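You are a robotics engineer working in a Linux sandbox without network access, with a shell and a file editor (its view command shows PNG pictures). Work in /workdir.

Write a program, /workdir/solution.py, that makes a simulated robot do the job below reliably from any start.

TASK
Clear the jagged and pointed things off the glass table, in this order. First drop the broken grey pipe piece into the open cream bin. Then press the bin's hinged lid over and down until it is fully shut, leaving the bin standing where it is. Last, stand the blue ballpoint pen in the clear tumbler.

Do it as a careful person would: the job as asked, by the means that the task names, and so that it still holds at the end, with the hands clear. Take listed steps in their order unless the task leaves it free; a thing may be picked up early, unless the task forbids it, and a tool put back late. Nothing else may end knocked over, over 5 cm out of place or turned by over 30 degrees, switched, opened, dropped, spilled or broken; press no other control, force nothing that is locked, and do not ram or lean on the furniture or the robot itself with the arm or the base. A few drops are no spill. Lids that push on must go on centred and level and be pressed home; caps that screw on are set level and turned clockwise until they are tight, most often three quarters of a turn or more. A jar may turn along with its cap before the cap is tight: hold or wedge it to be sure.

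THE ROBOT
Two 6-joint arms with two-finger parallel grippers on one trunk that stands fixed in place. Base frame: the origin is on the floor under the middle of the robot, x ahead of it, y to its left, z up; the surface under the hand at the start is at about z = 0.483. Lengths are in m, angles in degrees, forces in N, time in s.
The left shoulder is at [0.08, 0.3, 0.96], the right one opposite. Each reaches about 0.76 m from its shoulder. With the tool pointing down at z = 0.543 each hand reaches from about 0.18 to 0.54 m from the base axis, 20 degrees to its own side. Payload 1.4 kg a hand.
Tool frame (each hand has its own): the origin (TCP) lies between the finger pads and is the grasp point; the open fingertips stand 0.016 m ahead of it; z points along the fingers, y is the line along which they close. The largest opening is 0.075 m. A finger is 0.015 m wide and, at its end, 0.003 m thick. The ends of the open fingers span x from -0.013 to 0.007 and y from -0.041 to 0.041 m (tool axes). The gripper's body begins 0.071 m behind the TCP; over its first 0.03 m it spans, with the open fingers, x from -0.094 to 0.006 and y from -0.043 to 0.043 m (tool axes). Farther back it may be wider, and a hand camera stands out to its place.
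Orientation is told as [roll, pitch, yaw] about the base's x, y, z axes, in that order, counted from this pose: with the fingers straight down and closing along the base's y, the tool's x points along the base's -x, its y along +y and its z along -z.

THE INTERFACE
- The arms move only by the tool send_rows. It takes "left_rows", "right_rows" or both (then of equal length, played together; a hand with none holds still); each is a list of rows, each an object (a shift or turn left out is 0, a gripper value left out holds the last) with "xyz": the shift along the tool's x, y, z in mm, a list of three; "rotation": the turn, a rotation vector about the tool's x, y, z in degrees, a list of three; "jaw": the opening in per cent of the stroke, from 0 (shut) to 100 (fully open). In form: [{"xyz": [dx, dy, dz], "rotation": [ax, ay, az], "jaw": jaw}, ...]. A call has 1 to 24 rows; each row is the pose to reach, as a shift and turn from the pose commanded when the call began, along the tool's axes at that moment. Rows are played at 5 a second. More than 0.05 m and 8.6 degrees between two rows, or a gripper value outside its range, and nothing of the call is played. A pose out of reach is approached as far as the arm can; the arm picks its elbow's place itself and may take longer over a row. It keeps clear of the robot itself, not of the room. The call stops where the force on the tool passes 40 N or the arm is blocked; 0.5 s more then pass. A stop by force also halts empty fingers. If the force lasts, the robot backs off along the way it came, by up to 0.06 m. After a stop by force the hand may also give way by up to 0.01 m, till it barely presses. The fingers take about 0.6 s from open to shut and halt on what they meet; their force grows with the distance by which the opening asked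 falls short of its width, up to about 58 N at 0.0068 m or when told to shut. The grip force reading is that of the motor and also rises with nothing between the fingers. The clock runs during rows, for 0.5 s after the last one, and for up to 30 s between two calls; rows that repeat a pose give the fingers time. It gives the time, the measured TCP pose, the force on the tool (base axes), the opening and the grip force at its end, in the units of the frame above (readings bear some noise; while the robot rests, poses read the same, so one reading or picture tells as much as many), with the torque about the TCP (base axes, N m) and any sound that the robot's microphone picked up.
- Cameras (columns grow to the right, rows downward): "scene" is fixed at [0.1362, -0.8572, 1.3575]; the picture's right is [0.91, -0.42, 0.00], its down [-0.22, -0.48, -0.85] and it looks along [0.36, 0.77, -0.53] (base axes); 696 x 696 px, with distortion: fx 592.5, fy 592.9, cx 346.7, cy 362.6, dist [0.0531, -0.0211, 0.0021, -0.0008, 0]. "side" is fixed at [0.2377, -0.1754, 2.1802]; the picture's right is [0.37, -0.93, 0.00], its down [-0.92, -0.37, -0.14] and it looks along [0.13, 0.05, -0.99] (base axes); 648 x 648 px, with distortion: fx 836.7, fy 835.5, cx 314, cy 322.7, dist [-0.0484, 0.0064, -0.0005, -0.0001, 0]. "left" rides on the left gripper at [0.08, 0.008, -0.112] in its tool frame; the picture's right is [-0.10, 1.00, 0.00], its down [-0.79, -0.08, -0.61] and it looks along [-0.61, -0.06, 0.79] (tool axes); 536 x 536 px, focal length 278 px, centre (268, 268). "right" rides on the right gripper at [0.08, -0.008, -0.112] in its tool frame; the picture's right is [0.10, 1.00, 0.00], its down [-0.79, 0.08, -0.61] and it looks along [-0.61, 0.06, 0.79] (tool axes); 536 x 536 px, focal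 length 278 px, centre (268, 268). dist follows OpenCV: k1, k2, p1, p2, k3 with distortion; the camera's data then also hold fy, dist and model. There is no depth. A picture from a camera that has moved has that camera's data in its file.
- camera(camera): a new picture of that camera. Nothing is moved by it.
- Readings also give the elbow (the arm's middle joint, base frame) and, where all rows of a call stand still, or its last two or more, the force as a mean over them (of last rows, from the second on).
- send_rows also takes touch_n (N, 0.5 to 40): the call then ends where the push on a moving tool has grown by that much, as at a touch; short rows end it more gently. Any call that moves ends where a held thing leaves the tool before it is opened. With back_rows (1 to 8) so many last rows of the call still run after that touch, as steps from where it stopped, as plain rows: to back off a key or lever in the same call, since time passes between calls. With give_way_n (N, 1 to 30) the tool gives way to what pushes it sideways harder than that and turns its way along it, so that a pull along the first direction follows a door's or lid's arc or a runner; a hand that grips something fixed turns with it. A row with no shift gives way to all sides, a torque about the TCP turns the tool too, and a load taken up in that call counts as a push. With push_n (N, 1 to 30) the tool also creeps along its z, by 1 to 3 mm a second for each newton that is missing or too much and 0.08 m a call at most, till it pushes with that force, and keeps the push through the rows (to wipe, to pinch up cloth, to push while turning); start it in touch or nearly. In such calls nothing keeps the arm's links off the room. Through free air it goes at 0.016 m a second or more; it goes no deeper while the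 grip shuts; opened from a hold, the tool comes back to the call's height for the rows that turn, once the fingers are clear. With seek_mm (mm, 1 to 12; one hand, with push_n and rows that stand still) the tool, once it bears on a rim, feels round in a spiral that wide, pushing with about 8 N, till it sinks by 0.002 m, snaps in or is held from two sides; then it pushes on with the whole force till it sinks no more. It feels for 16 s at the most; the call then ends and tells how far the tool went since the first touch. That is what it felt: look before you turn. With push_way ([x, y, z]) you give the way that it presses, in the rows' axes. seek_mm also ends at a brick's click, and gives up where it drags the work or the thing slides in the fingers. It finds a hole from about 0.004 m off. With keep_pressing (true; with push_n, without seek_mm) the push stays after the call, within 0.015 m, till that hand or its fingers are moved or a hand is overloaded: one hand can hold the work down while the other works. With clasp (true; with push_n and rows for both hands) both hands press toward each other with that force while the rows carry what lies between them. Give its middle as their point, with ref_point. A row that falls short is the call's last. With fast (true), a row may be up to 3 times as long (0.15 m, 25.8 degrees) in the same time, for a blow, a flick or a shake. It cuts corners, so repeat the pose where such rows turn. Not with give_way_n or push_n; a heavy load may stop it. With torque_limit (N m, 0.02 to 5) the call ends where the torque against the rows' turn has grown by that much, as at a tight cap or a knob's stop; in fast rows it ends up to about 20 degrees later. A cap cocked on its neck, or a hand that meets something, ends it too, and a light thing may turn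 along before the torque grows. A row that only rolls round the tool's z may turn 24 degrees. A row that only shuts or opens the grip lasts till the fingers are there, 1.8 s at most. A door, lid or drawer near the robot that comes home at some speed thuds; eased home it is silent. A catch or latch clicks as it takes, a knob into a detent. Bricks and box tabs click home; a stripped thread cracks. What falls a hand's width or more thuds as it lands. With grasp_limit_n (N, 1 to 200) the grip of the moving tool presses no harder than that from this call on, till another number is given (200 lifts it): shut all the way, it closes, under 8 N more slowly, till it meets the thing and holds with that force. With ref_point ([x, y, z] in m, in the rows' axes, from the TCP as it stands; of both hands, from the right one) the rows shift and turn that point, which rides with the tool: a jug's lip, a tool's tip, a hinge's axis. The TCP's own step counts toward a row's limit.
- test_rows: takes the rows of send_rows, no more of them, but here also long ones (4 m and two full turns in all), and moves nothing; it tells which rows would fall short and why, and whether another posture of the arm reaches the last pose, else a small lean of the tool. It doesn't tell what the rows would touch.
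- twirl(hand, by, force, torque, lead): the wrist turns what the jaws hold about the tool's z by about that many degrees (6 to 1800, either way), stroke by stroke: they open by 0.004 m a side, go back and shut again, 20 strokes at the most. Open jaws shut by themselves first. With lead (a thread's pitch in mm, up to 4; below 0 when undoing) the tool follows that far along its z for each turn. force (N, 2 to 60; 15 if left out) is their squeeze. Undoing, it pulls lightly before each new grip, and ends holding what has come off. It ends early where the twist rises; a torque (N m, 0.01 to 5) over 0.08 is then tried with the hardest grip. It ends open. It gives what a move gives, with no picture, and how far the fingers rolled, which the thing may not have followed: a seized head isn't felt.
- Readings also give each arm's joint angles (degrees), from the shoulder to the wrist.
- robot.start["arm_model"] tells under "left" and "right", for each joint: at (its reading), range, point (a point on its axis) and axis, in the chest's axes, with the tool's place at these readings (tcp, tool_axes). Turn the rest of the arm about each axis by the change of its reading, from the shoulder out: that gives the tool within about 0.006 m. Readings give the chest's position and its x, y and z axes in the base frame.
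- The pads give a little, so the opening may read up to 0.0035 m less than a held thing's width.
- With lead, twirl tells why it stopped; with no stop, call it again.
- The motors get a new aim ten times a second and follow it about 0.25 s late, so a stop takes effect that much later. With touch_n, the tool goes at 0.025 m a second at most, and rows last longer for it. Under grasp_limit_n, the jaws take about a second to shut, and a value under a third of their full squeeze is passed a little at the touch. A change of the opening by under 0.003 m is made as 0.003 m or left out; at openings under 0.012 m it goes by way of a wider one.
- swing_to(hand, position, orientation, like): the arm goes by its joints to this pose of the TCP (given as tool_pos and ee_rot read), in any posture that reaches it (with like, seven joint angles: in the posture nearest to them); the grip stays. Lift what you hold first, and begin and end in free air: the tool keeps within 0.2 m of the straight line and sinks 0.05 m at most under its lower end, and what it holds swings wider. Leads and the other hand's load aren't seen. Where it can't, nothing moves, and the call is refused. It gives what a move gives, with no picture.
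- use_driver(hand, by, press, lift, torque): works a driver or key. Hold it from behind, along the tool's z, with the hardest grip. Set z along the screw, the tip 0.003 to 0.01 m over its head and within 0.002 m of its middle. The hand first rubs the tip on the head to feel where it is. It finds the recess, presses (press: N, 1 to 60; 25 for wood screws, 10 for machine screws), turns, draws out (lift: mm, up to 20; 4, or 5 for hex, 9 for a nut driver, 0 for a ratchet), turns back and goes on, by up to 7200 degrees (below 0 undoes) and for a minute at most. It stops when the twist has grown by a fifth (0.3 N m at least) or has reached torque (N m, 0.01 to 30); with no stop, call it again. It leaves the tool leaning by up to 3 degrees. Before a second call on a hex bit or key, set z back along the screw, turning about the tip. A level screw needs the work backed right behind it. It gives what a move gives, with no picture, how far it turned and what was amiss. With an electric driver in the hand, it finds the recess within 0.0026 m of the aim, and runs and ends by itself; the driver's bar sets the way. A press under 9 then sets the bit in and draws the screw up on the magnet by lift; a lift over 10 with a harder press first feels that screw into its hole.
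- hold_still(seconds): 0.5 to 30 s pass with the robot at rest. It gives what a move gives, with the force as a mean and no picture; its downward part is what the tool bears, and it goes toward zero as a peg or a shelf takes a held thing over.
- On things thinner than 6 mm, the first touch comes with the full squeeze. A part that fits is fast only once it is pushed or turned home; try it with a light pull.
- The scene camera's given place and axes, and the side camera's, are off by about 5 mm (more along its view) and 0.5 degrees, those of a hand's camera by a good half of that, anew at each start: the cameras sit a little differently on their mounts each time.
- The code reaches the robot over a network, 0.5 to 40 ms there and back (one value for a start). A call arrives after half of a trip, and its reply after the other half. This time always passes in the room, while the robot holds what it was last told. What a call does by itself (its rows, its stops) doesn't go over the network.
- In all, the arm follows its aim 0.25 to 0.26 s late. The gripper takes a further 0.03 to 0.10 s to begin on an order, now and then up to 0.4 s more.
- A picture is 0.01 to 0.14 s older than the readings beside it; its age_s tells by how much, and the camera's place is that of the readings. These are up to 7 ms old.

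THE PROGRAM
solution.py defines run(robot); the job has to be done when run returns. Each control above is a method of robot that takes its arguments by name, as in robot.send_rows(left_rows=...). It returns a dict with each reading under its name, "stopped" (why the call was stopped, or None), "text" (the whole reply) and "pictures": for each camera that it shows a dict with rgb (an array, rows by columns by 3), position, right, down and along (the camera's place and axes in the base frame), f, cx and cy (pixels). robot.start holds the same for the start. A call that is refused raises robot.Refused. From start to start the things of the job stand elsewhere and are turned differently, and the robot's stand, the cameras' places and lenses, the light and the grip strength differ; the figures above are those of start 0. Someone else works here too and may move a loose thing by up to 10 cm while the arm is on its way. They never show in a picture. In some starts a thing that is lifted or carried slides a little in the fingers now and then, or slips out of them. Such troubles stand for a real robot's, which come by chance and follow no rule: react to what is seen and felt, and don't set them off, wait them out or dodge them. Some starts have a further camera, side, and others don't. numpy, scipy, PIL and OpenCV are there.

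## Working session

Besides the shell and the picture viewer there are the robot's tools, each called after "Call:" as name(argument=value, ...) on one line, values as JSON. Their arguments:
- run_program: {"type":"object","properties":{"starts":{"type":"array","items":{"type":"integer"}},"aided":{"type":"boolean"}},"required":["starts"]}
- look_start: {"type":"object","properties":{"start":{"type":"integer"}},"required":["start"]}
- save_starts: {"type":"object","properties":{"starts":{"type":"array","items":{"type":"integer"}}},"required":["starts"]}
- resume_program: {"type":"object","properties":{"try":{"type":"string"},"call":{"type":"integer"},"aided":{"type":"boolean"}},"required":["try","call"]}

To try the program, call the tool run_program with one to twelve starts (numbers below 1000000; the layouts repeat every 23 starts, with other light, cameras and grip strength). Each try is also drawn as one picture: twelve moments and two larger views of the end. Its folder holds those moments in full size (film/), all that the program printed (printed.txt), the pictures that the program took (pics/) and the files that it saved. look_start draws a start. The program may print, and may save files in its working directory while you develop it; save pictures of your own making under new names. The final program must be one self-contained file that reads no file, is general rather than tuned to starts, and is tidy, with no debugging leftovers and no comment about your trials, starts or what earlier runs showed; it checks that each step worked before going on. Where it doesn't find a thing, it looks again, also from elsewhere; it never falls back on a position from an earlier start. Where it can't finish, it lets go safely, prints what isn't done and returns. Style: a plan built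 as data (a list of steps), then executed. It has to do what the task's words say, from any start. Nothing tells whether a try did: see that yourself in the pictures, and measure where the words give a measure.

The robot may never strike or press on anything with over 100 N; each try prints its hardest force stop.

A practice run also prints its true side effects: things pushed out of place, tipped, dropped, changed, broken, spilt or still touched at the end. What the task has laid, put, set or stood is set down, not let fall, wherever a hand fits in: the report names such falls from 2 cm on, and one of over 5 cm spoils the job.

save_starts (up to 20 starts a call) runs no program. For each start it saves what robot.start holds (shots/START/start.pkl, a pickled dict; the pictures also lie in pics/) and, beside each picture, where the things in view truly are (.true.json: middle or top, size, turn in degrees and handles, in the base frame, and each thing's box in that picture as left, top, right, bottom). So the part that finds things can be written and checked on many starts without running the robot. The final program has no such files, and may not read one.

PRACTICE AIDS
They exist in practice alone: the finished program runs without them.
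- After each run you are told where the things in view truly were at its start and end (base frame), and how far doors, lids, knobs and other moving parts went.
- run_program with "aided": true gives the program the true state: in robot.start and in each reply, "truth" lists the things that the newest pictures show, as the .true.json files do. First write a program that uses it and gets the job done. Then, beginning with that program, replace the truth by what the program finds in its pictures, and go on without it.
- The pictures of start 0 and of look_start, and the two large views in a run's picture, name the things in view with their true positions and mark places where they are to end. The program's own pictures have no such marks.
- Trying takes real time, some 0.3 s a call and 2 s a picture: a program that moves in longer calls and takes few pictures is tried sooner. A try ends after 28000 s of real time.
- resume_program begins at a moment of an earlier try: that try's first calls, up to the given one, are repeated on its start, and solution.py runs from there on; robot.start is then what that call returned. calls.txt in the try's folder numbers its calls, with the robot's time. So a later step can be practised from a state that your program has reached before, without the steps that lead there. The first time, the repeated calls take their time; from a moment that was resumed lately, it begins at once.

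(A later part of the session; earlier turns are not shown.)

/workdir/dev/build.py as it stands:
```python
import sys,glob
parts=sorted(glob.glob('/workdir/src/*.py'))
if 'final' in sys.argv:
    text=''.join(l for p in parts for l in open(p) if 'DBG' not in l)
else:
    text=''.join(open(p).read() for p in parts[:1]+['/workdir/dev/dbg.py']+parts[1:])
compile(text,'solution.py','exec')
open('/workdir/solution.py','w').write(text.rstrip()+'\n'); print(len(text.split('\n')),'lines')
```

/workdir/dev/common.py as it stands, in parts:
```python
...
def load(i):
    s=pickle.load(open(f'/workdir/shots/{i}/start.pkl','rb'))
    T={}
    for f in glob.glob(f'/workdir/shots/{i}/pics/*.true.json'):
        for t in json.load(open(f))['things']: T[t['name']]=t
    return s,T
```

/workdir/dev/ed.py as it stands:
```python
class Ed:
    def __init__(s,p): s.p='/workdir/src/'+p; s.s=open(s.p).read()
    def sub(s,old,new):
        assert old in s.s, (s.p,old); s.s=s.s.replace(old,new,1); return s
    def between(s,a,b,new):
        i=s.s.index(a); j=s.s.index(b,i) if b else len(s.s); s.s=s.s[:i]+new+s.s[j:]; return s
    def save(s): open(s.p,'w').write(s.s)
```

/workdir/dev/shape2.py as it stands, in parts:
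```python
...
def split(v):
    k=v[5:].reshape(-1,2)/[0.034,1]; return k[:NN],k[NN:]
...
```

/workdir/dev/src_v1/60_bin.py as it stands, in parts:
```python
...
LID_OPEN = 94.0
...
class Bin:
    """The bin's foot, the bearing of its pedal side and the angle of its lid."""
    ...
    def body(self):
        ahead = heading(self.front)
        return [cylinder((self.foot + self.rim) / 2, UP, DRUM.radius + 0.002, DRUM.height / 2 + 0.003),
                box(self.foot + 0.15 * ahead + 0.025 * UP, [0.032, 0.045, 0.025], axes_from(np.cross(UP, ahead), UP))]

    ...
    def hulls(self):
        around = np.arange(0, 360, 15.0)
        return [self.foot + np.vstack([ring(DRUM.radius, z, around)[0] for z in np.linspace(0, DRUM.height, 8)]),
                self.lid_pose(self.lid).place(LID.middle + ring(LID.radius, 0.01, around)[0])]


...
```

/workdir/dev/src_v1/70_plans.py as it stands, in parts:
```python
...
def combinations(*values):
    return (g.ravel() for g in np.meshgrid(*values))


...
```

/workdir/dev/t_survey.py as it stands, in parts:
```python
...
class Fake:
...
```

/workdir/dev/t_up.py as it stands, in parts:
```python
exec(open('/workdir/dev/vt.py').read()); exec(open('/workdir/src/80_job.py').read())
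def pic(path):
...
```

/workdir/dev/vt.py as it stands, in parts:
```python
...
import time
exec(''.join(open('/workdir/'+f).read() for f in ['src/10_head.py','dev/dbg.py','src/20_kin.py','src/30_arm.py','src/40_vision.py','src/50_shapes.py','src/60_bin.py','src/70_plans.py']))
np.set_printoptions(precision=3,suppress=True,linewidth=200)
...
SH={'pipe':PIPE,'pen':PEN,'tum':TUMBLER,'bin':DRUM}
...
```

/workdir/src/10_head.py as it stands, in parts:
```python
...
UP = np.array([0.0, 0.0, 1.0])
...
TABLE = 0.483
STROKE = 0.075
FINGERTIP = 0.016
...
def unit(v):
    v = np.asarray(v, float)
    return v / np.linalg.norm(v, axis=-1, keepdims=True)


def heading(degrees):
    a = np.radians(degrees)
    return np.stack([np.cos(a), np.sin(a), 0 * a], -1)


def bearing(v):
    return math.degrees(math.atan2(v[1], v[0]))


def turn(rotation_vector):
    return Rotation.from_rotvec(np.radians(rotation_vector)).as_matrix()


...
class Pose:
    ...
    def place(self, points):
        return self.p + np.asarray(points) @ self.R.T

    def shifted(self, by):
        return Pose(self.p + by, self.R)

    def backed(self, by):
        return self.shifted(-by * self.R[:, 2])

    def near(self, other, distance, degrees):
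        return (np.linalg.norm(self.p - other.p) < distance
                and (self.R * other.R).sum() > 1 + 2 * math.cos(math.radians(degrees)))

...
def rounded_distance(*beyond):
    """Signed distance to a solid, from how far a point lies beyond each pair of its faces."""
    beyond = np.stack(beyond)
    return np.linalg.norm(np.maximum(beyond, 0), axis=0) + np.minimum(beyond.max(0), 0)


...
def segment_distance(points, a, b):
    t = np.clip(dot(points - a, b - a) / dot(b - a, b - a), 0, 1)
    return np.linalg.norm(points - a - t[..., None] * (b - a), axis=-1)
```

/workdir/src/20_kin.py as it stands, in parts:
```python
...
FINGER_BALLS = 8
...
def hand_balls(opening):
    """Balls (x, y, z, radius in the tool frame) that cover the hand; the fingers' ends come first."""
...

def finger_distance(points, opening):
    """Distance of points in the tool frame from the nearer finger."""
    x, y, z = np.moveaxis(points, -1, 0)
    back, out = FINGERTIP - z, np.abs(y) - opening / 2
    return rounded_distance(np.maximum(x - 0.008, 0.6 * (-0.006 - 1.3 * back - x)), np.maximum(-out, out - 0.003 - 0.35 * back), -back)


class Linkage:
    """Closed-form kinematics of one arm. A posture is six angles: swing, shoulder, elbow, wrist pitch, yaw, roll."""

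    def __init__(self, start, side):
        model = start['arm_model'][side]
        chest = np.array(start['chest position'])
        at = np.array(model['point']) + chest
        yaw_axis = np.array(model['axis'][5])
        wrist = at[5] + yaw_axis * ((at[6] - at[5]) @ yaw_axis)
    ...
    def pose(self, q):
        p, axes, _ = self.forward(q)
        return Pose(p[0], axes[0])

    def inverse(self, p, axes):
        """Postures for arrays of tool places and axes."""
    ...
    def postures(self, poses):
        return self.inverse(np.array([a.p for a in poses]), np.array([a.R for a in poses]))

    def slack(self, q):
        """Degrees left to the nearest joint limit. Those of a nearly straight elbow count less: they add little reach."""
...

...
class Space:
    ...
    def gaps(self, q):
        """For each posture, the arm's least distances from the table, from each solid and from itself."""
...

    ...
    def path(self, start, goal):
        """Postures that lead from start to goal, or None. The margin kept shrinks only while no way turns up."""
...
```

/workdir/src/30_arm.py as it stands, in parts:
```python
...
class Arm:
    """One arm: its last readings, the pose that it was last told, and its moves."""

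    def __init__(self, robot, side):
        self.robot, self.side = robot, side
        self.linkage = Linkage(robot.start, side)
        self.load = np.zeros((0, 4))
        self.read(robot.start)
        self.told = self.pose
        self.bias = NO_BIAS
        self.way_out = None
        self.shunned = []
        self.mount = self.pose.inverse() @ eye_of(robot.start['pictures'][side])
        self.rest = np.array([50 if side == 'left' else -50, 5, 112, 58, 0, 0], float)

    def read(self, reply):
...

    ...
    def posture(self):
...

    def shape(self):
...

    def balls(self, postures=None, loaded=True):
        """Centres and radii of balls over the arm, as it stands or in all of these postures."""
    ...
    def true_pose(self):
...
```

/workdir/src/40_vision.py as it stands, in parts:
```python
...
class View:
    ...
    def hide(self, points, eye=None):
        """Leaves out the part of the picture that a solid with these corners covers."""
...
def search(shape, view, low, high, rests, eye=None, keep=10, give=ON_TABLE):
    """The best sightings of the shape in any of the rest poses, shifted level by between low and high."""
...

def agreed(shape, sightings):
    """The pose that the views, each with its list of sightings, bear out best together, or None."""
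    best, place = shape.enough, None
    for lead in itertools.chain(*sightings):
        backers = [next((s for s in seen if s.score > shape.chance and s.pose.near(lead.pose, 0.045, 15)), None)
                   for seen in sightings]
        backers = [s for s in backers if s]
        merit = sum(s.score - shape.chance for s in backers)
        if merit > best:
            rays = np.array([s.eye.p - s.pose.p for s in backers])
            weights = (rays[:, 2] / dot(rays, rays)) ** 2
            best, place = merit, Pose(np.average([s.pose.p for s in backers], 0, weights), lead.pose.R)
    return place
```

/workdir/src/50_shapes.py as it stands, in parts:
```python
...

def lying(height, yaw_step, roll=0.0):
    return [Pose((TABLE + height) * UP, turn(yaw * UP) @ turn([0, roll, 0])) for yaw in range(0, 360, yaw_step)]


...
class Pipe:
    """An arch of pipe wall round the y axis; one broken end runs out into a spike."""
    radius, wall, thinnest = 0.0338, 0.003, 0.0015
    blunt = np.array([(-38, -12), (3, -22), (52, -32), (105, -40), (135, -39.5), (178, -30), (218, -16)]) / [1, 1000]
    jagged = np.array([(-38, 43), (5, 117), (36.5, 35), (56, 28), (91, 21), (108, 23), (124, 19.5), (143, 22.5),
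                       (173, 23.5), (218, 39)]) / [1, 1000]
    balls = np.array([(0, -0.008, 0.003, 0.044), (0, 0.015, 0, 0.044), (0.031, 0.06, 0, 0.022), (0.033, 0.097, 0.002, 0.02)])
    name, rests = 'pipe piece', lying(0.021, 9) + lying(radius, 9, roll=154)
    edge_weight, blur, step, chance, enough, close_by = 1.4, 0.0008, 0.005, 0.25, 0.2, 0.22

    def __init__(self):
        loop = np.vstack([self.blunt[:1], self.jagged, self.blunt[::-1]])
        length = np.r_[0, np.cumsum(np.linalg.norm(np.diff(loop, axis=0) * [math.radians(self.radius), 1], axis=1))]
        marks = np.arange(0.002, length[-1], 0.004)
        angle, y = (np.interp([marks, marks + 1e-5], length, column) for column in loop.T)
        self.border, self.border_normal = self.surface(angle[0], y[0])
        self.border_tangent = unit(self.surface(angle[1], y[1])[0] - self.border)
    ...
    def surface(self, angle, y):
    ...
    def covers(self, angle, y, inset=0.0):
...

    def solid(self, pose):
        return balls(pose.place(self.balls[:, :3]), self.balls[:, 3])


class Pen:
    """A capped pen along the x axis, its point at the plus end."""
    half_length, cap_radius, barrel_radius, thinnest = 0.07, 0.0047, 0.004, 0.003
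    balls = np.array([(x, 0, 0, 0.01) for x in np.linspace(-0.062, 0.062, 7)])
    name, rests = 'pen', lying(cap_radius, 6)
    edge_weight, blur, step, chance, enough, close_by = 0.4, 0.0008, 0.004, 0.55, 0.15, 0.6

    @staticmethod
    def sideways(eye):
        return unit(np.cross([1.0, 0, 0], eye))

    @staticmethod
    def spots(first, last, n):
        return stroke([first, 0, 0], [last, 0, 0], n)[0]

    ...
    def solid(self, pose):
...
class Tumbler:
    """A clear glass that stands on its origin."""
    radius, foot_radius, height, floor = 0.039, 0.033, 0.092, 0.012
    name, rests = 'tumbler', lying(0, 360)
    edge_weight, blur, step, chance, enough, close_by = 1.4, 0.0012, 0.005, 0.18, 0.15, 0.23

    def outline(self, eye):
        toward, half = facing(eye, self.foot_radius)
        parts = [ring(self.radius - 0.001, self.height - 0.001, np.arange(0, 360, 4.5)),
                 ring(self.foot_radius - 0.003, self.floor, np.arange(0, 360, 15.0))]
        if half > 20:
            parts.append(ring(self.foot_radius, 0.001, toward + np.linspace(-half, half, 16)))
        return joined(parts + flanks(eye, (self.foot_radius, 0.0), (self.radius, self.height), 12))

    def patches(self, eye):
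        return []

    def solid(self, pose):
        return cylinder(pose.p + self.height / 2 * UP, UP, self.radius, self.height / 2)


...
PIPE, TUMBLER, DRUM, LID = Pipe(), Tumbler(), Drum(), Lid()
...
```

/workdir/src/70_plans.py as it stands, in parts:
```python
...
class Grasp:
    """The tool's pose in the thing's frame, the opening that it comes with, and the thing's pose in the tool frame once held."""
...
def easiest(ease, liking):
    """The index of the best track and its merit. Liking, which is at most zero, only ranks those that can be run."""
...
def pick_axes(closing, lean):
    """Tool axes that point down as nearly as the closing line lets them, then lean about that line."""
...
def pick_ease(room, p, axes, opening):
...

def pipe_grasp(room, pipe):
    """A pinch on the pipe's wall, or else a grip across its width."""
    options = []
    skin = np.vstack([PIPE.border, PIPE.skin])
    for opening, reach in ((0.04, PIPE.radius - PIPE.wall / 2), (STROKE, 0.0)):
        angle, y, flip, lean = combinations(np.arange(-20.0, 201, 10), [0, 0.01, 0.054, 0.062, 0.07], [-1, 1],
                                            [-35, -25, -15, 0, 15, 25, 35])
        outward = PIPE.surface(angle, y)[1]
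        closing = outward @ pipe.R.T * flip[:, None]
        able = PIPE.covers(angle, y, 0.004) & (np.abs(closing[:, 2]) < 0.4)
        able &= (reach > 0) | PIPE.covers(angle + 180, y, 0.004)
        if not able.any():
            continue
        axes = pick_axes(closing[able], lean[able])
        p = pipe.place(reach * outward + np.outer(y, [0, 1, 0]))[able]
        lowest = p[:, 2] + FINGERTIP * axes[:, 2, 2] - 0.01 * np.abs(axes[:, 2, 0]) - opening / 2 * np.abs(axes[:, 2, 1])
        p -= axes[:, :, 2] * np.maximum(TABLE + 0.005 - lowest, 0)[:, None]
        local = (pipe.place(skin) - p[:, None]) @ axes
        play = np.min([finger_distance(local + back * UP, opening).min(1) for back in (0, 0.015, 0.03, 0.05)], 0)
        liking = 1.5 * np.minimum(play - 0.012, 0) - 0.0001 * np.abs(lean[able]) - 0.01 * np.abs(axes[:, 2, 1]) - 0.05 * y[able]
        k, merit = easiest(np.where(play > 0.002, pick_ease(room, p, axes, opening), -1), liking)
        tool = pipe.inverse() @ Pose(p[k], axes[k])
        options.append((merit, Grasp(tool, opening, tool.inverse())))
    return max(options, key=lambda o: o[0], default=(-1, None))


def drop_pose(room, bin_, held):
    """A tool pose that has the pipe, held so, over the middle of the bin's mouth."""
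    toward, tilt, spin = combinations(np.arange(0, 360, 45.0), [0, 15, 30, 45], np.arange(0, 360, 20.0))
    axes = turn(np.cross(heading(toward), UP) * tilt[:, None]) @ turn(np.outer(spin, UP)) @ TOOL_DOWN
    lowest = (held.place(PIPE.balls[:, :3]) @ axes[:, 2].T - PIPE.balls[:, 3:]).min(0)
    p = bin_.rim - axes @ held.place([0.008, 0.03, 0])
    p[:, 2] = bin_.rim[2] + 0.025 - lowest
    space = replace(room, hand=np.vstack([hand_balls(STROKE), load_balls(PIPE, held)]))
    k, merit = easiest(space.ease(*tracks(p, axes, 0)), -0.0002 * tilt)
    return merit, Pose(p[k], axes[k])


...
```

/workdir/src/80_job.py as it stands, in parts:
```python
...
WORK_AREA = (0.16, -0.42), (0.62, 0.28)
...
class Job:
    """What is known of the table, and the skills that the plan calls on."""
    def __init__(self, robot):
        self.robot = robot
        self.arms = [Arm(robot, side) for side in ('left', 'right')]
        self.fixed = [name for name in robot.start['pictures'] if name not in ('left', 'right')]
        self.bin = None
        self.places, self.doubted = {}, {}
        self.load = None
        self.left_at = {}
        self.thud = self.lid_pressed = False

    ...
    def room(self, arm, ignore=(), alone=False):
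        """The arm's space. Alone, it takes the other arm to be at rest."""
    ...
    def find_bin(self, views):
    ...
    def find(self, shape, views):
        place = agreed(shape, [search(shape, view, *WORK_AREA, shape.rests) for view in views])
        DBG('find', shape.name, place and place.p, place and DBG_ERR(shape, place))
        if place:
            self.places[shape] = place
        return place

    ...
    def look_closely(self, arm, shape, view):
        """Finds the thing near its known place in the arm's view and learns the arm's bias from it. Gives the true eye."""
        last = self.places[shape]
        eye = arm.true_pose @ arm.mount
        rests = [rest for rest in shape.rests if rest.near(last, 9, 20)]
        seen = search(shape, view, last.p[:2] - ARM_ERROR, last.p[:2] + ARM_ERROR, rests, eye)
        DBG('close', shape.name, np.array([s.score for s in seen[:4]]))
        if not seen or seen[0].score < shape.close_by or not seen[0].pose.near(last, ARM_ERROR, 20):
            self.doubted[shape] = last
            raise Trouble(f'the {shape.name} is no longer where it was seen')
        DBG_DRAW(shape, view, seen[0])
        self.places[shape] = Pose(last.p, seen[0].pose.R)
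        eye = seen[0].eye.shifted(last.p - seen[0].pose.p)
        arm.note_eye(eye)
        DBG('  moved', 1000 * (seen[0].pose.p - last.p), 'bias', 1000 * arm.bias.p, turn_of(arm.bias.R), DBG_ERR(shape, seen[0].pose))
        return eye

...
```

```bash
cd /workdir && python - <<'E'
import sys; sys.path.insert(0,'dev')
from ed import Ed
Ed('50_shapes.py').sub('''def lying(height, yaw_step, roll=0.0):
    return [Pose((TABLE + height) * UP, turn(yaw * UP) @ turn([0, roll, 0])) for yaw in range(0, 360, yaw_step)]
''','''def lying(height, yaw_step, tilts=((0, 0, 0),)):
    return [Pose((TABLE + height) * UP, turn(yaw * UP) @ turn(tilt)) for tilt in tilts for yaw in range(0, 360, yaw_step)]
''').sub('''    """An arch of pipe wall round the y axis; one broken end runs out into a spike."""
''','''    """An arch of pipe wall round the y axis; one broken end runs out into a spike.

    It rests on its two long edges, on its round back, or on its blunt end.
    """
''').sub('''    name, rests = 'pipe piece', lying(0.021, 9) + lying(radius, 9, roll=154)
''','''    name = 'pipe piece'
    rests = lying(0.021, 9) + lying(radius, 9, [(0, roll, 0) for roll in (120, 135, 153, 174)]) + lying(0.023, 12, [(63, 7, 0)])
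''').save()
Ed('20_kin.py').between("def finger_distance(","class Linkage",'''def hand_distance(points, opening):
    """Distance of points in the tool frame from the fingers and the gripper's body."""
    x, y, z = np.moveaxis(points, -1, 0)
    back, out = FINGERTIP - z, np.abs(y) - opening / 2
    finger = rounded_distance(np.maximum(x - 0.008, 0.6 * (-0.006 - 1.3 * back - x)), np.maximum(-out, out - 0.003 - 0.35 * back), -back)
    return np.minimum(finger, rounded_distance(np.abs(x + 0.044) - 0.05, np.abs(y) - 0.05, z + 0.055))


''').save()
Ed('70_plans.py').sub("finger_distance","hand_distance").save()
E
cat dev/t_survey.py; cat > dev/t_pipe_rests.py <<'E'
exec(open('/workdir/dev/t_pen_plan.py').read().split("def one")[0])
s,T=load(0); job=Job(Fake(s)); b=true_pose('bin',T); job.bin=Bin(b.p,bearing(b.R[:,0]),LID_OPEN)
job.places={TUMBLER:Pose(np.array([0.3,0.08,TABLE]),np.eye(3))}
kinds=[lying(0.021,30),lying(PIPE.radius,30,[(0,120,0)]),lying(PIPE.radius,30,[(0,135,0)]),lying(PIPE.radius,30,[(0,153,0)]),lying(PIPE.radius,30,[(0,174,0)]),lying(0.023,30,[(63,7,0)])]
def one(a):
    k,(x,y)=a; out=''
    for r in kinds[k]:
        pipe=r.shifted([x,y,0])
        if min(so(pipe.place(PIPE.border)).min() for so in job.bin.body())<0.003: out+=' '; continue
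        m,g=max((pipe_grasp(job.room(arm,[PIPE],alone=True),pipe) for arm in job.arms),key=lambda o:o[0])
        out+='.' if m<0 else ('w' if g.opening>0.05 else 'p' if g.tool.p[1]<0.03 else 's').upper() if m>0.04 else ('w' if g.opening>0.05 else 'p' if g.tool.p[1]<0.03 else 's')
    return out
spots=[(0.28,-0.15),(0.36,-0.2),(0.42,-0.08),(0.5,-0.04),(0.2,-0.3),(0.36,-0.33)]
with Pool(2) as p: res=p.map(one,[(k,sp) for k in range(6) for sp in spots])
for k in range(6): print(k,'|'.join(res[k*6:k*6+6]))
E
OMP_NUM_THREADS=1 OPENBLAS_NUM_THREADS=1 timeout 570 python dev/t_pipe_rests.py
```

```text
import os; os.environ['OMP_NUM_THREADS']='1'; os.environ['OPENBLAS_NUM_THREADS']='1'
exec(open('/workdir/dev/vt.py').read()); exec(open('/workdir/dev/bin_geo.py').read())
cv2.setNumThreads(1)
class Fake:
    def __init__(s,st): s.start=st
def hide_balls(view,c,r):
    loc=(c-view.eye.p)@view.eye.R
    for l,rr in zip(loc,r):
        if l[2]>rr:
            u=view.pixels(l); cv2.circle(view.clear,(int(u[0]),int(u[1])),int(rr*view.focal[0]/l[2]),0,-1)
def one(i):
    s,T=load(i); rb=Fake(s); arms=[Arm(rb,x) for x in ('left','right')]
    out=[]
    for cam in ('scene','side'):
        v=View(s['pictures'][cam],(0.004,0.4))
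        for a in arms:
            c,r,_=a.linkage.balls(a.posture,a.shape()); hide_balls(v,c[0],r)
        v.hide(np.array(list(itertools.product((-0.14,0.16),(-0.435,0.435),(0.786,0.858)))))
        f=search(DRUM,v,(0.3,-0.5),(0.8,0.3),[0],LEVEL,step=0.008)
        b=f[0]; tp=true_pose('bin',T)
        far=[x.score for x in f if np.linalg.norm(x.pose.p-b.pose.p)>0.03]+[0]
        line=f'{i:5d} {cam:5s} bin {b.score:.2f}/{far[0]:.2f} e{1000*np.linalg.norm((b.pose.p-tp.p)[:2]):3.0f}'
        res=[]
        for fr in range(0,360,8):
            B=Bin(b.pose.p[:2],fr); lp=B.lid_pose(94)
            sg=fit(LID,v,lp,b.eye,0.01,np.array([.003,.003,.003,1,1,1]))
            res.append((sg.score,fr,bearing(-sg.pose.R[:,2]),sg))
        res.sort(key=lambda r:-r[0]); r=res[0]
        nxt=[x[0] for x in res if abs((x[1]-r[1]+180)%360-180)>20][0]
        line+=f' lid {r[0]:.2f}/{nxt:.2f} d{(r[1]-bearing(tp.R[:,0])+180)%360-180:4.0f} {(r[2]-bearing(tp.R[:,0])+180)%360-180:4.0f}'
        B=Bin(tp.p[:2],bearing(tp.R[:,0]))
        v.hide(np.vstack([ring(0.125,z,np.arange(0,360,15.))[0]+b.pose.p for z in (0,0.345)]),b.eye)
        v.hide(B.lid_pose(94).place(ring(0.125,0.01,np.arange(0,360,15.))[0]+LID.middle),b.eye)
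        for n,ys,st in (('pipe',range(0,360,9),0.005),('pen',range(0,360,6),0.004),('tum',[0],0.005)):
            f=search(SH[n],v,(0.16,-0.42),(0.6,0.26),ys,SH[n].rest,step=st)
            tp=true_pose(n,T)
            good=[x for x in f if np.linalg.norm((x.pose.p-tp.p)[:2])<0.03 and (n=='tum' or abs(dyaw(x.pose,tp))<12)]
            bad=[x.score for x in f if not any(x is g for g in good) and np.linalg.norm((x.pose.p-tp.p)[:2])>0.02]+[0]
            g=good[0].score if good else 0
            line+=f' | {n} {g:.2f}/{bad[0]:.2f}{"!!" if g<bad[0]+0.05 else "  "}'+(f' e{1000*np.linalg.norm((good[0].pose.p-tp.p)[:2]):3.0f}' if good else '     ')
        out.append(line)
    return '\n'.join(out)
if __name__=='__main__':
    from multiprocessing import Pool
    ids=[int(a) for a in sys.argv[1:]] or sorted(int(d) for d in os.listdir('/workdir/shots'))
    with Pool(2) as p:
        for l in p.imap(one,ids): print(l,flush=True)
0 SSSWWWWSSWSS|SSSSSWSW   W|SWWSSSW  WSS|SSSSSSW wWWW|SS.wWWWWSSSS|WSSSwSSSS   
1 ............|.......   ..|......  ....|...... .....|............|........   .
2 WWWWWWWWWWWW|WW.....   .w|WWW...  wWWW|WWw... .WWWW|......wW.wWw|Ww..w...   w
3 PPPSPPPPPPPP|PPSSppP   PP|PSSPPP  PPPP|SSPPP. PPPPP|P.PPppPPPPSS|PPSSSPPP   P
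4 PPPPPPPPPPPP|PPSSPPP   PP|PPSPPP  PPPP|SPPPP  PPPPP|PPPPPPPSPPSS|PPSSSPPP   P
5 SSSSSSSSSPPS|PSSSSSSSWW P|PSSSSSSSSPPP|PSSSSSSSSWWP|SSsWWwwpPPPS|WW.sPSSSS.. 
```

```bash
cd /workdir && python - <<'E'
import sys; sys.path.insert(0,'dev')
from ed import Ed
Ed('70_plans.py').between("    for opening, reach in ((0.04","        lowest = p[:, 2]",'''    for span, opening, dislike in ((0, 0.04, 0), (180, STROKE, 0), (160, STROKE, 0.01)):
        angle, y, flip, lean = combinations(np.arange(-30.0, 201, 10), [0, 0.01, 0.054, 0.062, 0.07], [-1, 1],
                                            [-35, -25, -15, 0, 15, 25, 35])
        outside, outward = PIPE.surface(angle, y)
        opposite = PIPE.surface(angle + span, y)[0] if span else outside - PIPE.wall * outward
        closing = unit(outside - opposite) @ pipe.R.T * flip[:, None]
        able = PIPE.covers(angle, y, 0.004) & PIPE.covers(angle + span, y, 0.004) & (np.abs(closing[:, 2]) < 0.4)
        able &= (angle > -30) | (span == 160)
        if not able.any():
            continue
        axes = pick_axes(closing[able], lean[able])
        p = pipe.place((outside + opposite) / 2)[able]
''').sub("        able &= (angle > -30) | (span == 160)\n","").sub("opening), -1), liking)","opening), -1), liking - dislike)").save()
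E
OMP_NUM_THREADS=1 OPENBLAS_NUM_THREADS=1 timeout 570 python dev/t_pipe_rests.py
```

```text
0 SSSWWWWSSWSS|SSSSSWSW   W|SWWSSSW  WSS|SSSSSSW wWWW|SS.wWWWWSSSS|WSSSwSSSS   
1 wWWwWwWWWWWW|WW.....   .w|WWW...  wWWW|Www... .wWWW|......ww.www|ww..w...   .
2 WPPWWWWWPPPW|PPw...w   PP|PWWwww  wPPP|PWwww. wPPPP|......PPPPPw|PPP.p.w.   w
3 PPPSPPPPPPPP|PPSSppP   PP|PSSPPP  PPPP|SSPPPw PPPPP|PwPPppPPPPSS|PPSSSPPP   P
4 PPPPPPPPPPPP|PPSSPPP   PP|PPSPPP  PPPP|SPPPP  PPPPP|PPPPPPPSPPSS|PPSSSPPP   P
5 SSSSSSSSSPPS|PSSSSSSSWW P|PSSSSSSSSPPP|PSSSSSSSSWWP|SSwWWwwpPPPS|WWwsPSSSS.. 
```

```bash
cd /workdir && cat > dev/t_pipe_plan.py <<'E'
exec(open('/workdir/dev/t_pen_plan.py').read().split("def one")[0])
def one(a):
    i,k=a; s,T=load(i); job=Job(Fake(s)); b=true_pose('bin',T); job.bin=Bin(b.p,bearing(b.R[:,0]),LID_OPEN)
    pipe,tum=true_pose('pipe',T),true_pose('tum',T); rng=np.random.default_rng(i*100+k)
    while k:
        p=pipe.shifted(rng.uniform(0.05,0.1)*heading(rng.uniform(0,360)))
        if min(so(p.place(PIPE.border)).min() for so in job.bin.body()+[TUMBLER.solid(tum)])>0.015 and p.place(PIPE.border)[:,0].min()>0.17: pipe=p; break
    job.places={TUMBLER:tum}
    opts=[]
    for arm in job.arms:
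        room=job.room(arm,[PIPE],alone=True); m,g=pipe_grasp(room,pipe)
        opts.append((m if m<0 else min(m,1.2*drop_pose(room,job.bin,g.held)[0]),g,arm))
    m,g,arm=max(opts,key=lambda o:o[0])
    if m<0: return f'{i} {k} NONE {pipe.p[:2]} {bearing(pipe.R[:,0]):.0f}',-1
    P=pipe@g.tool; sp=replace(job.room(arm,[PIPE],alone=True),hand=hand_balls(g.opening),free_of_table=range(FINGER_BALLS))
    q=arm.linkage.postures([P.backed(0.1),P.backed(0.05),P,P.shifted(0.06*UP)]); G=sp.gaps(q).min(0)
    return f'{i} {k} {arm.side} m {m:.3f} {pipe.p[:2]} {bearing(pipe.R[:,0]):.0f} op {g.opening} gap {G.min()*1000:.0f} #{G.argmin()}/{len(G)} slack {arm.linkage.slack(q).min():.0f}',m
with Pool(2) as p: res=p.map(one,[(i,k) for k in range(8) for i in range(23)])
for r,m in res:
    if m<0.035: print(r)
print(len(res))
E
OMP_NUM_THREADS=1 OPENBLAS_NUM_THREADS=1 timeout 570 python dev/t_pipe_plan.py
```

```text
2 0 right m 0.023 [ 0.333 -0.25 ] 132 op 0.075 gap 8 #6/15 slack 15
9 0 left m 0.032 [ 0.367 -0.119] 96 op 0.04 gap 28 #11/15 slack 2
3 1 right m 0.021 [ 0.309 -0.09 ] 98 op 0.075 gap 6 #10/15 slack 26
9 1 NONE [ 0.412 -0.072] 96
18 1 NONE [ 0.396 -0.166] 90
2 2 NONE [ 0.298 -0.333] 132
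15 2 right m 0.032 [ 0.396 -0.107] 113 op 0.04 gap 7 #10/15 slack 23
21 2 right m 0.020 [ 0.308 -0.299] 116 op 0.075 gap 5 #6/15 slack 30
5 3 right m 0.028 [ 0.299 -0.083] 105 op 0.075 gap 9 #10/15 slack 25
2 4 NONE [ 0.362 -0.321] 132
15 4 left m 0.028 [ 0.379 -0.099] 113 op 0.04 gap 5 #10/15 slack 14
18 7 right m 0.033 [ 0.363 -0.214] 90 op 0.04 gap 9 #10/15 slack 31
184
```

```bash
cd /workdir && python - <<'E'
import sys; sys.path.insert(0,'dev')
from ed import Ed
Ed('50_shapes.py').sub('''    def solid(self, pose):
        return balls(pose.place(self.balls[:, :3]), self.balls[:, 3])
''','''    def solid(self, pose):
        return balls(pose.place(self.balls[:, :3]), self.balls[:, 3])

    def holds(self):
        """Pairs of points to shut the fingers on, the opening for them and how much worse they hold.

        They are the wall's two faces, opposite sides of the arch, and its two ends.
        """
        angle, y = combinations(np.arange(-30.0, 201, 10), [0, 0.01, 0.054, 0.062, 0.07])
        outside, outward = self.surface(angle, y)
        whole = self.covers(angle, y, 0.004)
        yield outside[whole], (outside - self.wall * outward)[whole], 0.04, 0
        for span, worse in ((180, 0), (160, 0.01)):
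            both = whole & self.covers(angle + span, y, 0.004)
            yield outside[both], self.surface(angle + span, y)[0][both], STROKE, worse
        angle = np.arange(80.0, 211, 10)
        yield *(self.surface(angle, np.interp(angle, *end.T))[0] for end in (self.blunt, self.jagged)), STROKE, 0.025
''').save()
Ed('70_plans.py').between("def pipe_grasp(","def drop_pose(",'''def pipe_grasp(room, pipe):
    """The best of the pipe's holds whose closing line lies about level."""
    options = [(-1, None)]
    skin = pipe.place(np.vstack([PIPE.border, PIPE.skin]))
    for first, second, opening, worse in PIPE.holds():
        across = unit(first - second) @ pipe.R.T
        pair, flip, lean = combinations(np.flatnonzero(np.abs(across[:, 2]) < 0.4), [-1, 1], [-35, -25, -15, 0, 15, 25, 35])
        if not len(pair):
            continue
        middle = (first + second)[pair] / 2
        p, axes = pipe.place(middle), pick_axes(across[pair] * flip[:, None], lean)
        cant = np.abs(axes[:, 2, 1])
        lowest = p[:, 2] + FINGERTIP * axes[:, 2, 2] - 0.01 * np.abs(axes[:, 2, 0]) - opening / 2 * cant
        p -= axes[:, :, 2] * np.maximum(TABLE + 0.005 - lowest, 0)[:, None]
        local = (skin - p[:, None]) @ axes
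        play = np.min([hand_distance(local + back * UP, opening).min(1) for back in (0, 0.015, 0.03, 0.05)], 0)
        liking = 1.5 * np.minimum(play - 0.012, 0) - 0.0001 * np.abs(lean) - 0.01 * cant - 0.05 * np.abs(middle[:, 1]) - worse
        k, merit = easiest(np.where(play > 0.002, pick_ease(room, p, axes, opening), -1), liking)
        tool = pipe.inverse() @ Pose(p[k], axes[k])
        options.append((merit, Grasp(tool, opening, tool.inverse())))
    return max(options, key=lambda o: o[0])


''').save()
s=open('dev/t_pipe_rests.py').read()
s=s.replace("out+='.' if m<0 else","out+='.' if m<0 else ('E' if m>0.03 else 'e') if abs(g.tool.R[1,1])>0.9 else")
open('dev/t_pipe_rests.py','w').write(s)
s=open('dev/t_pipe_plan.py').read().replace("op {g.opening}","op {g.opening} {abs(g.tool.R[1,1]):.0f}")
open('dev/t_pipe_plan.py','w').write(s)
E
export OMP_NUM_THREADS=1 OPENBLAS_NUM_THREADS=1; timeout 250 python dev/t_pipe_rests.py; timeout 300 python dev/t_pipe_plan.py
```

```text
0 SSSWWWWSSWSS|SSSSSWSW   W|SWWSSSW  WSS|SSSSSSW wWWW|SS.wWWWWSSSS|WSSSwSSSS   
1 EWWEWwWWWWWW|WW.EEe.   ew|WWWeEe  wWWW|WwweEe ewWWW|e.Ee..wweeww|wweee...   .
2 WPPWWWWWPPPW|PPwEEew   PP|PWWEEE  wPPP|PWwwEe wPPPP|e.Ee..PPPPPw|PPPep.we   w
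3 PPPSPPPPPPPP|PPSSEpP   PP|PSSPPP  PPPP|SSPPPw PPPPP|PwPPppPPPPSS|PPSSSPPP   P
4 PPPPPPPPPPPP|PPSSPPP   PP|PPSPPP  PPPP|SPPPP  PPPPP|PPPPPPPSPPSS|PPSSSPPP   P
5 SSSSSSSSSPPS|PSSSSSSSWW P|PSSSSSSSSPPP|PSSSSSSSSWWP|SSwWWwwpPPPS|WWwsPSSSS.. 
2 0 right m 0.023 [ 0.333 -0.25 ] 132 op 0.075 0 gap 8 #6/15 slack 15
9 0 left m 0.032 [ 0.367 -0.119] 96 op 0.04 0 gap 28 #11/15 slack 2
9 1 left m 0.000 [ 0.412 -0.072] 96 op 0.075 1 gap 5 #10/15 slack 24
18 1 NONE [ 0.396 -0.166] 90
2 2 right m 0.018 [ 0.298 -0.333] 132 op 0.075 1 gap 21 #8/15 slack 11
15 2 right m 0.032 [ 0.396 -0.107] 113 op 0.04 0 gap 7 #10/15 slack 23
21 2 right m 0.031 [ 0.308 -0.299] 116 op 0.075 1 gap 27 #6/15 slack 19
2 4 NONE [ 0.362 -0.321] 132
15 4 left m 0.028 [ 0.379 -0.099] 113 op 0.04 0 gap 5 #10/15 slack 14
18 7 right m 0.033 [ 0.363 -0.214] 90 op 0.04 0 gap 9 #10/15 slack 31
184
```

```bash
cd /workdir && cat > dev/t_rest.py <<'E'
exec(open('/workdir/dev/t_pen_plan.py').read().split("def one")[0])
spots=np.column_stack(combinations(np.arange(0.22,0.5,0.03),np.arange(-0.3,0.18,0.03),[TABLE+0.02]))
for i in range(23):
    s,T=load(i); job=Job(Fake(s)); line=f"{i:2d} {np.array(s['pictures']['scene']['position']).round(2)} "
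    for cam in ('scene','side'):
        eye=np.array(s['pictures'][cam]['position'])
        for arm in job.arms:
            h=[]
            for sw in (50,65,80,95):
                c,r=arm.balls(np.r_[np.sign(arm.rest[0])*sw,arm.rest[1:]])
                h.append((segment_distance(c[:,None],eye,spots)<r[:,None]).any(0).mean())
            line+=f' {cam}/{arm.side[0]} '+' '.join('%2d'%(100*x) for x in h)
    print(line)
for sw in (50,95):
    c,r=job.arms[1].balls(np.r_[-sw,job.arms[1].rest[1:]]); print((c-r[:,None]).min(0),(c+r[:,None]).max(0), job.room(job.arms[1]).gaps(np.r_[-sw,job.arms[1].rest[1:]]))
E
python dev/t_rest.py
```

```text
 0 [ 0.14 -0.86  1.36]  scene/l  0  0  0  0 scene/r 79 67  1  0 side/l  0  0  0  0 side/r  0  0  0  0
 1 [1.07 0.46 1.82]  scene/l  0  0  0  0 scene/r  0  0  0  0 side/l  0  0  0  0 side/r  0  0  0  0
 2 [0.99 0.79 1.62]  scene/l  0  0  0  0 scene/r  0  0  0  0 side/l  0  0  0  0 side/r  0  0  0  0
 3 [1.07 0.34 1.32]  scene/l  0  0  0  0 scene/r  0  0  0  0 side/l  0  0  0  0 side/r  0  0  0  0
 4 [0.97 0.08 1.59]  scene/l  0  0  0  0 scene/r  0  0  0  0 side/l  0  0  0  0 side/r  0  0  0  0
 5 [0.8  0.56 1.41]  scene/l  0  0  0  0 scene/r  0  0  0  0 side/l  0  0  0  0 side/r  0  0  0  0
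 6 [1.27 0.19 1.74]  scene/l  0  0  0  0 scene/r  0  0  0  0 side/l  0  0  0  0 side/r  0  0  0  0
 7 [ 0.08 -0.95  1.78]  scene/l  0  0  0  0 scene/r 66 37  0  0 side/l  0  0  0  0 side/r  0  0  0  0
 8 [0.99 0.45 1.34]  scene/l  0  0  0  0 scene/r  0  0  0  0 side/l  0  0  0  0 side/r  0  0  0  0
 9 [1.13 0.34 1.83]  scene/l  0  0  0  0 scene/r  0  0  0  0 side/l  0  0  0  0 side/r  0  0  0  0
10 [0.85 0.13 1.64]  scene/l  0  0  0  0 scene/r  0  0  0  0 side/l  0  0  0  0 side/r  0  0  0  0
11 [0.9  0.07 1.62]  scene/l  0  0  0  0 scene/r  0  0  0  0 side/l  0  0  0  0 side/r  0  0  0  0
12 [0.74 0.39 1.65]  scene/l  0  0  0  0 scene/r  0  0  0  0 side/l  0  0  0  0 side/r  0  0  0  0
13 [0.87 0.3  1.59]  scene/l  0  0  0  0 scene/r  0  0  0  0 side/l  0  0  0  0 side/r  0  0  0  0
14 [0.82 0.37 1.58]  scene/l  0  0  0  0 scene/r  0  0  0  0 side/l  0  0  0  0 side/r  0  0  0  0
15 [0.87 0.56 1.37]  scene/l  0  0  0  0 scene/r  0  0  0  0 side/l  0  0  0  0 side/r  0  0  0  0
16 [0.9  0.13 1.62]  scene/l  0  0  0  0 scene/r  0  0  0  0 side/l  0  0  0  0 side/r  0  0  0  0
17 [1.04 0.25 1.44]  scene/l  0  0  0  0 scene/r  0  0  0  0 side/l  0  0  0  0 side/r  0  0  0  0
18 [1.08 0.2  1.43]  scene/l  0  0  0  0 scene/r  0  0  0  0 side/l  0  0  0  0 side/r  0  0  0  0
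19 [ 0.19 -0.84  1.96]  scene/l  0  0  0  0 scene/r 19  1  0  0 side/l  0  0  0  0 side/r  0  0  0  0
20 [1.12 0.46 1.79]  scene/l  0  0  0  0 scene/r  0  0  0  0 side/l  0  0  0  0 side/r  0  0  0  0
21 [1.03 0.39 1.35]  scene/l  0  0  0  0 scene/r  0  0  0  0 side/l  0  0  0  0 side/r  0  0  0  0
22 [1.24 0.26 1.75]  scene/l  0  0  0  0 scene/r  0  0  0  0 side/l  0  0  0  0 side/r  0  0  0  0
[ 0.033 -0.604  0.849] [ 0.33  -0.278  1.312] [[0.366 0.199 0.249 0.714 0.39  0.533 0.076 0.324 0.238 0.042]]
[-0.044 -0.682  0.849] [ 0.113 -0.287  1.312] [[0.366 0.199 0.249 0.72  0.591 0.549 0.094 0.325 0.239 0.042]]
```

```bash
cd /workdir && python - <<'E'
import sys; sys.path.insert(0,'dev')
from ed import Ed
Ed('30_arm.py').sub('''    def __init__(self, robot, side):
''','''    def __init__(self, robot, side, cameras):
''').sub('''        self.rest = np.array([50 if side == 'left' else -50, 5, 112, 58, 0, 0], float)
''','''        self.rest = self.resting_posture([robot.start['pictures'][name]['position'] for name in cameras])

    def resting_posture(self, eyes):
        """A folded posture, swung as far aside as it takes to leave the table in view from these places."""
        spots = np.column_stack(combinations(np.arange(0.22, 0.5, 0.03), np.arange(-0.3, 0.18, 0.03), [TABLE]))

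        def drawback(posture):
            centres, radii = self.balls(posture)
            hidden = [(segment_distance(centres[:, None], eye, spots) < radii[:, None]).any(0) for eye in np.array(eyes)]
            return np.mean(hidden) + 0.001 * abs(posture[0])

        outward = 1 if self.side == 'left' else -1
        return min((np.array([outward * swing, 5, 112, 58, 0, 0], float) for swing in (50, 65, 80)), key=drawback)
''').save()
Ed('80_job.py').sub('''        self.arms = [Arm(robot, side) for side in ('left', 'right')]
        self.fixed = [name for name in robot.start['pictures'] if name not in ('left', 'right')]
''','''        self.fixed = [name for name in robot.start['pictures'] if name not in ('left', 'right')]
        self.arms = [Arm(robot, side, self.fixed) for side in ('left', 'right')]
''').save()
E
cat > dev/t_survey2.py <<'E'
import os; os.environ['OMP_NUM_THREADS']='1'; os.environ['OPENBLAS_NUM_THREADS']='1'
exec(open('/workdir/dev/vt.py').read()); exec(open('/workdir/src/80_job.py').read())
cv2.setNumThreads(1)
from multiprocessing import Pool
def DBG_TRUTH(r): pass
def one(i):
    s,T=load(i); rb=Fake(s); rb.camera=lambda camera: s; job=Job(rb); t=time.time()
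    views=[job.view(c) for c in job.fixed]; job.find_bin(views)
    if not job.bin: return f'{i} NO BIN'
    b=true_pose('bin',T); line=f'{i:5d} bin e{1000*np.linalg.norm((job.bin.foot-b.p)[:2]):3.0f} d{(job.bin.front-bearing(b.R[:,0])+180)%360-180:3.0f} t{time.time()-t:2.0f}'
    for view, corners in itertools.product(views, job.bin.hulls()): view.hide(corners)
    for n in ('pipe','pen','tum'):
        t=time.time(); sh=SH[n]; tp=true_pose(n,T); seen=[search(sh,v,*WORK_AREA,sh.rests) for v in views]; pl=agreed(sh,seen)
        good=[max([x.score for x in f if x.pose.near(tp,0.04,180 if n=='tum' else 15)]+[0]) for f in seen]
        bad=[max([x.score for x in f if not x.pose.near(tp,0.04,180 if n=='tum' else 15)]+[0]) for f in seen]
        line+=f' | {n} '+' '.join('%.2f/%.2f'%x for x in zip(good,bad))+(' MISS' if not pl else ' WRONG' if not pl.near(tp,0.03,15) else f' e{1000*np.linalg.norm((pl.p-tp.p)[:2]):2.0f}')+f' t{time.time()-t:2.0f}'
    return line
if __name__=='__main__':
    ids=[int(a) for a in sys.argv[1:]] or sorted(int(d) for d in os.listdir('/workdir/shots'))
    with Pool(2) as p:
        for l in p.imap(one,ids): print(l,flush=True)
E
timeout 575 python dev/t_survey2.py > dev/survey2.txt; wc -l dev/survey2.txt; head -5 dev/survey2.txt; grep -E "MISS|WRONG|NO BIN" dev/survey2.txt
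```

```text
22 dev/survey2.txt
    0 bin e  1 d  0 t 2 | pipe 0.84/0.33 0.70/0.36 e 4 t34 | pen 0.89/0.59 0.91/0.53 e11 t 8 | tum 0.70/0.19 0.72/0.19 e 9 t 0
    1 bin e  6 d -2 t 1 | pipe 0.67/0.24 0.73/0.34 e 3 t35 | pen 0.92/0.62 0.95/0.55 e 4 t 8 | tum 0.77/0.09 0.43/0.24 e 5 t 0
    2 bin e  6 d -2 t 1 | pipe 0.64/0.28 0.80/0.38 e 3 t33 | pen 0.93/0.55 0.86/0.54 e 4 t 9 | tum 0.47/0.14 0.73/0.09 e 2 t 0
    3 bin e  4 d -2 t 1 | pipe 0.72/0.31 0.64/0.23 e 2 t35 | pen 0.92/0.57 0.95/0.55 e 2 t10 | tum 0.40/0.16 0.72/0.16 e 4 t 0
    4 bin e  7 d -4 t 1 | pipe 0.76/0.34 0.68/0.31 e10 t38 | pen 0.94/0.55 0.84/0.56 e 7 t 9 | tum 0.69/0.19 0.76/0.16 e 5 t 0
```

```bash
cd /workdir && pkill -f t_survey2; cut -c1-150 dev/survey2.txt | sed -n 6,22p; python - <<'E'
import sys; sys.path.insert(0,'dev')
from ed import Ed
Ed('50_shapes.py').sub('''    name = 'pipe piece'
    rests = lying(0.021, 9) + lying(radius, 9, [(0, roll, 0) for roll in (120, 135, 153, 174)]) + lying(0.023, 12, [(63, 7, 0)])
''','''    name, rests = 'pipe piece', lying(0.021, 9)
    upsets = lying(radius, 9, [(0, roll, 0) for roll in (120, 135, 153, 174)]) + lying(0.023, 12, [(63, 7, 0)])
''').sub("It rests on its two long edges, on its round back, or on its blunt end.","It rests on its two long edges or, upset, on its round back or its blunt end.").sub(
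"name, rests = 'pen', lying(cap_radius, 6)","name, rests, upsets = 'pen', lying(cap_radius, 6), []").sub(
"name, rests = 'tumbler', lying(0, 360)","name, rests, upsets = 'tumbler', lying(0, 360), []").save()
Ed('40_vision.py').sub("def agreed(shape, sightings):","def agreed(shape, sightings, strictness=1):").sub("best, place = shape.enough, None","best, place = strictness * shape.enough, None").sub('''        backers = [next((s for s in seen if s.score > shape.chance and s.pose.near(lead.pose, 0.045, 15)), None)
                   for seen in sightings]
        backers = [s for s in backers if s]
''','''        alike = [[s for s in seen if s.score > shape.chance and s.pose.near(lead.pose, 0.045, 17)] for seen in sightings]
        backers = [max(seen, key=lambda s: s.score) for seen in alike if seen]
''').sub("""Pose(np.average([s.pose.p for s in backers], 0, weights), lead.pose.R)""","""Pose(np.average([s.pose.p for s in backers], 0, weights), backers[weights.argmax()].pose.R)""").save()
Ed('80_job.py').sub('''        place = agreed(shape, [search(shape, view, *WORK_AREA, shape.rests) for view in views])
''','''        seen = [search(shape, view, *WORK_AREA, shape.rests) for view in views]
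        if shape.upsets and not agreed(shape, seen, strictness=2):
            seen = [one + search(shape, view, *WORK_AREA, shape.upsets) for one, view in zip(seen, views)]
        place = agreed(shape, seen)
''').sub("for rest in shape.rests if rest.near","for rest in shape.rests + shape.upsets if rest.near").save()
E
sed -n '/^def agreed/,/return place/p' src/40_vision.py
```

```text
    5 bin e  8 d -2 t 2 | pipe 0.68/0.25 0.67/0.40 e 9 t38 | pen 0.93/0.68 0.96/0.56 e11 t 9 | tum 0.81/0.20 0.57/0.10 e 9 t 0
    6 bin e  7 d  2 t 2 | pipe 0.55/0.26 0.80/0.27 e 1 t40 | pen 0.91/0.67 0.94/0.57 e 3 t10 | tum 0.51/0.09 0.45/0.21 e 5 t 0
    7 bin e  4 d  2 t 2 | pipe 0.65/0.13 0.69/0.27 e 7 t39 | pen 0.00/0.26 0.89/0.54 e10 t 9 | tum 0.48/0.11 0.62/0.02 e 3 t 0
    8 bin e  1 d  2 t 2 | pipe 0.73/0.29 0.64/0.32 e 3 t40 | pen 0.95/0.56 0.93/0.54 e 3 t 9 | tum 0.65/0.15 0.72/0.12 e 5 t 0
    9 bin e  8 d -2 t 2 | pipe 0.67/0.35 0.72/0.30 e 8 t40 | pen 0.95/0.55 0.94/0.54 e 4 t 9 | tum 0.72/0.08 0.71/0.19 e 4 t 0
   10 bin e  8 d  2 t 1 | pipe 0.72/0.32 0.67/0.34 e 5 t39 | pen 0.96/0.53 0.93/0.56 e 8 t10 | tum 0.57/0.16 0.60/0.21 e 7 t 0
   11 bin e  2 d -2 t 2 | pipe 0.56/0.29 0.52/0.26 e 4 t38 | pen 0.93/0.54 0.89/0.53 e 2 t 9 | tum 0.60/0.16 0.83/0.20 e 3 t 0
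   12 bin e  3 d  1 t 2 | pipe 0.85/0.44 0.00/0.41 e15 t37 | pen 0.95/0.55 0.94/0.54 e 3 t 9 | tum 0.69/0.16 0.55/0.22 e 4 t 0
   13 bin e  4 d -3 t 2 | pipe 0.75/0.35 0.79/0.27 e 8 t37 | pen 0.94/0.58 0.94/0.54 e 7 t 8 | tum 0.75/0.04 0.55/0.16 e 7 t 0
   14 bin e  8 d -2 t 2 | pipe 0.74/0.35 0.58/0.35 e10 t39 | pen 0.94/0.59 0.94/0.55 e 9 t 9 | tum 0.60/0.12 0.69/0.13 e 9 t 0
   15 bin e  5 d -2 t 2 | pipe 0.57/0.21 0.64/0.26 e10 t38 | pen 0.96/0.56 0.95/0.56 e12 t 9 | tum 0.76/0.14 0.63/0.14 e 9 t 0
   16 bin e  6 d  2 t 1 | pipe 0.67/0.31 0.46/0.39 e 6 t37 | pen 0.94/0.55 0.87/0.54 e 9 t 9 | tum 0.72/0.13 0.72/0.10 e 7 t 0
   17 bin e  3 d -2 t 2 | pipe 0.73/0.27 0.69/0.34 e 5 t38 | pen 0.93/0.57 0.89/0.55 e 5 t 9 | tum 0.75/0.18 0.80/0.12 e 4 t 0
   18 bin e  2 d  2 t 1 | pipe 0.70/0.25 0.68/0.45 e 6 t37 | pen 0.92/0.56 0.92/0.55 e 7 t10 | tum 0.62/0.17 0.54/0.08 e 8 t 0
   19 bin e  5 d  1 t 1 | pipe 0.83/0.25 0.76/0.34 e 3 t38 | pen 0.73/0.51 0.87/0.56 e 4 t 9 | tum 0.68/0.17 0.59/0.18 e 4 t 0
   20 bin e  9 d -1 t 2 | pipe 0.73/0.26 0.77/0.27 e 6 t40 | pen 0.96/0.59 0.93/0.59 e 5 t10 | tum 0.64/0.12 0.61/0.08 e 7 t 0
   21 bin e  2 d -2 t 1 | pipe 0.52/0.25 0.65/0.37 e 3 t39 | pen 0.94/0.56 0.95/0.55 e 2 t10 | tum 0.65/0.13 0.80/0.17 e 0 t 0
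def agreed(shape, sightings, strictness=1):
    """The pose that the views, each with its list of sightings, bear out best together, or None."""
    best, place = strictness * shape.enough, None
    for lead in itertools.chain(*sightings):
        alike = [[s for s in seen if s.score > shape.chance and s.pose.near(lead.pose, 0.045, 17)] for seen in sightings]
        backers = [max(seen, key=lambda s: s.score) for seen in alike if seen]
        merit = sum(s.score - shape.chance for s in backers)
        if merit > best:
            rays = np.array([s.eye.p - s.pose.p for s in backers])
            weights = (rays[:, 2] / dot(rays, rays)) ** 2
            best, place = merit, Pose(np.average([s.pose.p for s in backers], 0, weights), backers[weights.argmax()].pose.R)
    return place
```

```bash
cd /workdir && python - <<'E'
import sys; sys.path.insert(0,'dev')
from ed import Ed
Ed('40_vision.py').sub("""            best, place = merit, Pose(np.average([s.pose.p for s in backers], 0, weights), backers[weights.argmax()].pose.R)
""","""            axes = max(backers, key=lambda s: s.score).pose.R
            best, place = merit, Pose(np.average([s.pose.p for s in backers], 0, weights), axes)
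""").save()
E
python dev/build.py && sed -i "s/if name not in ('left', 'right')\]/if name not in ('left', 'right', 'side')]/" solution.py && grep -c "'side')" solution.py
```

```text
1782 lines
1
```

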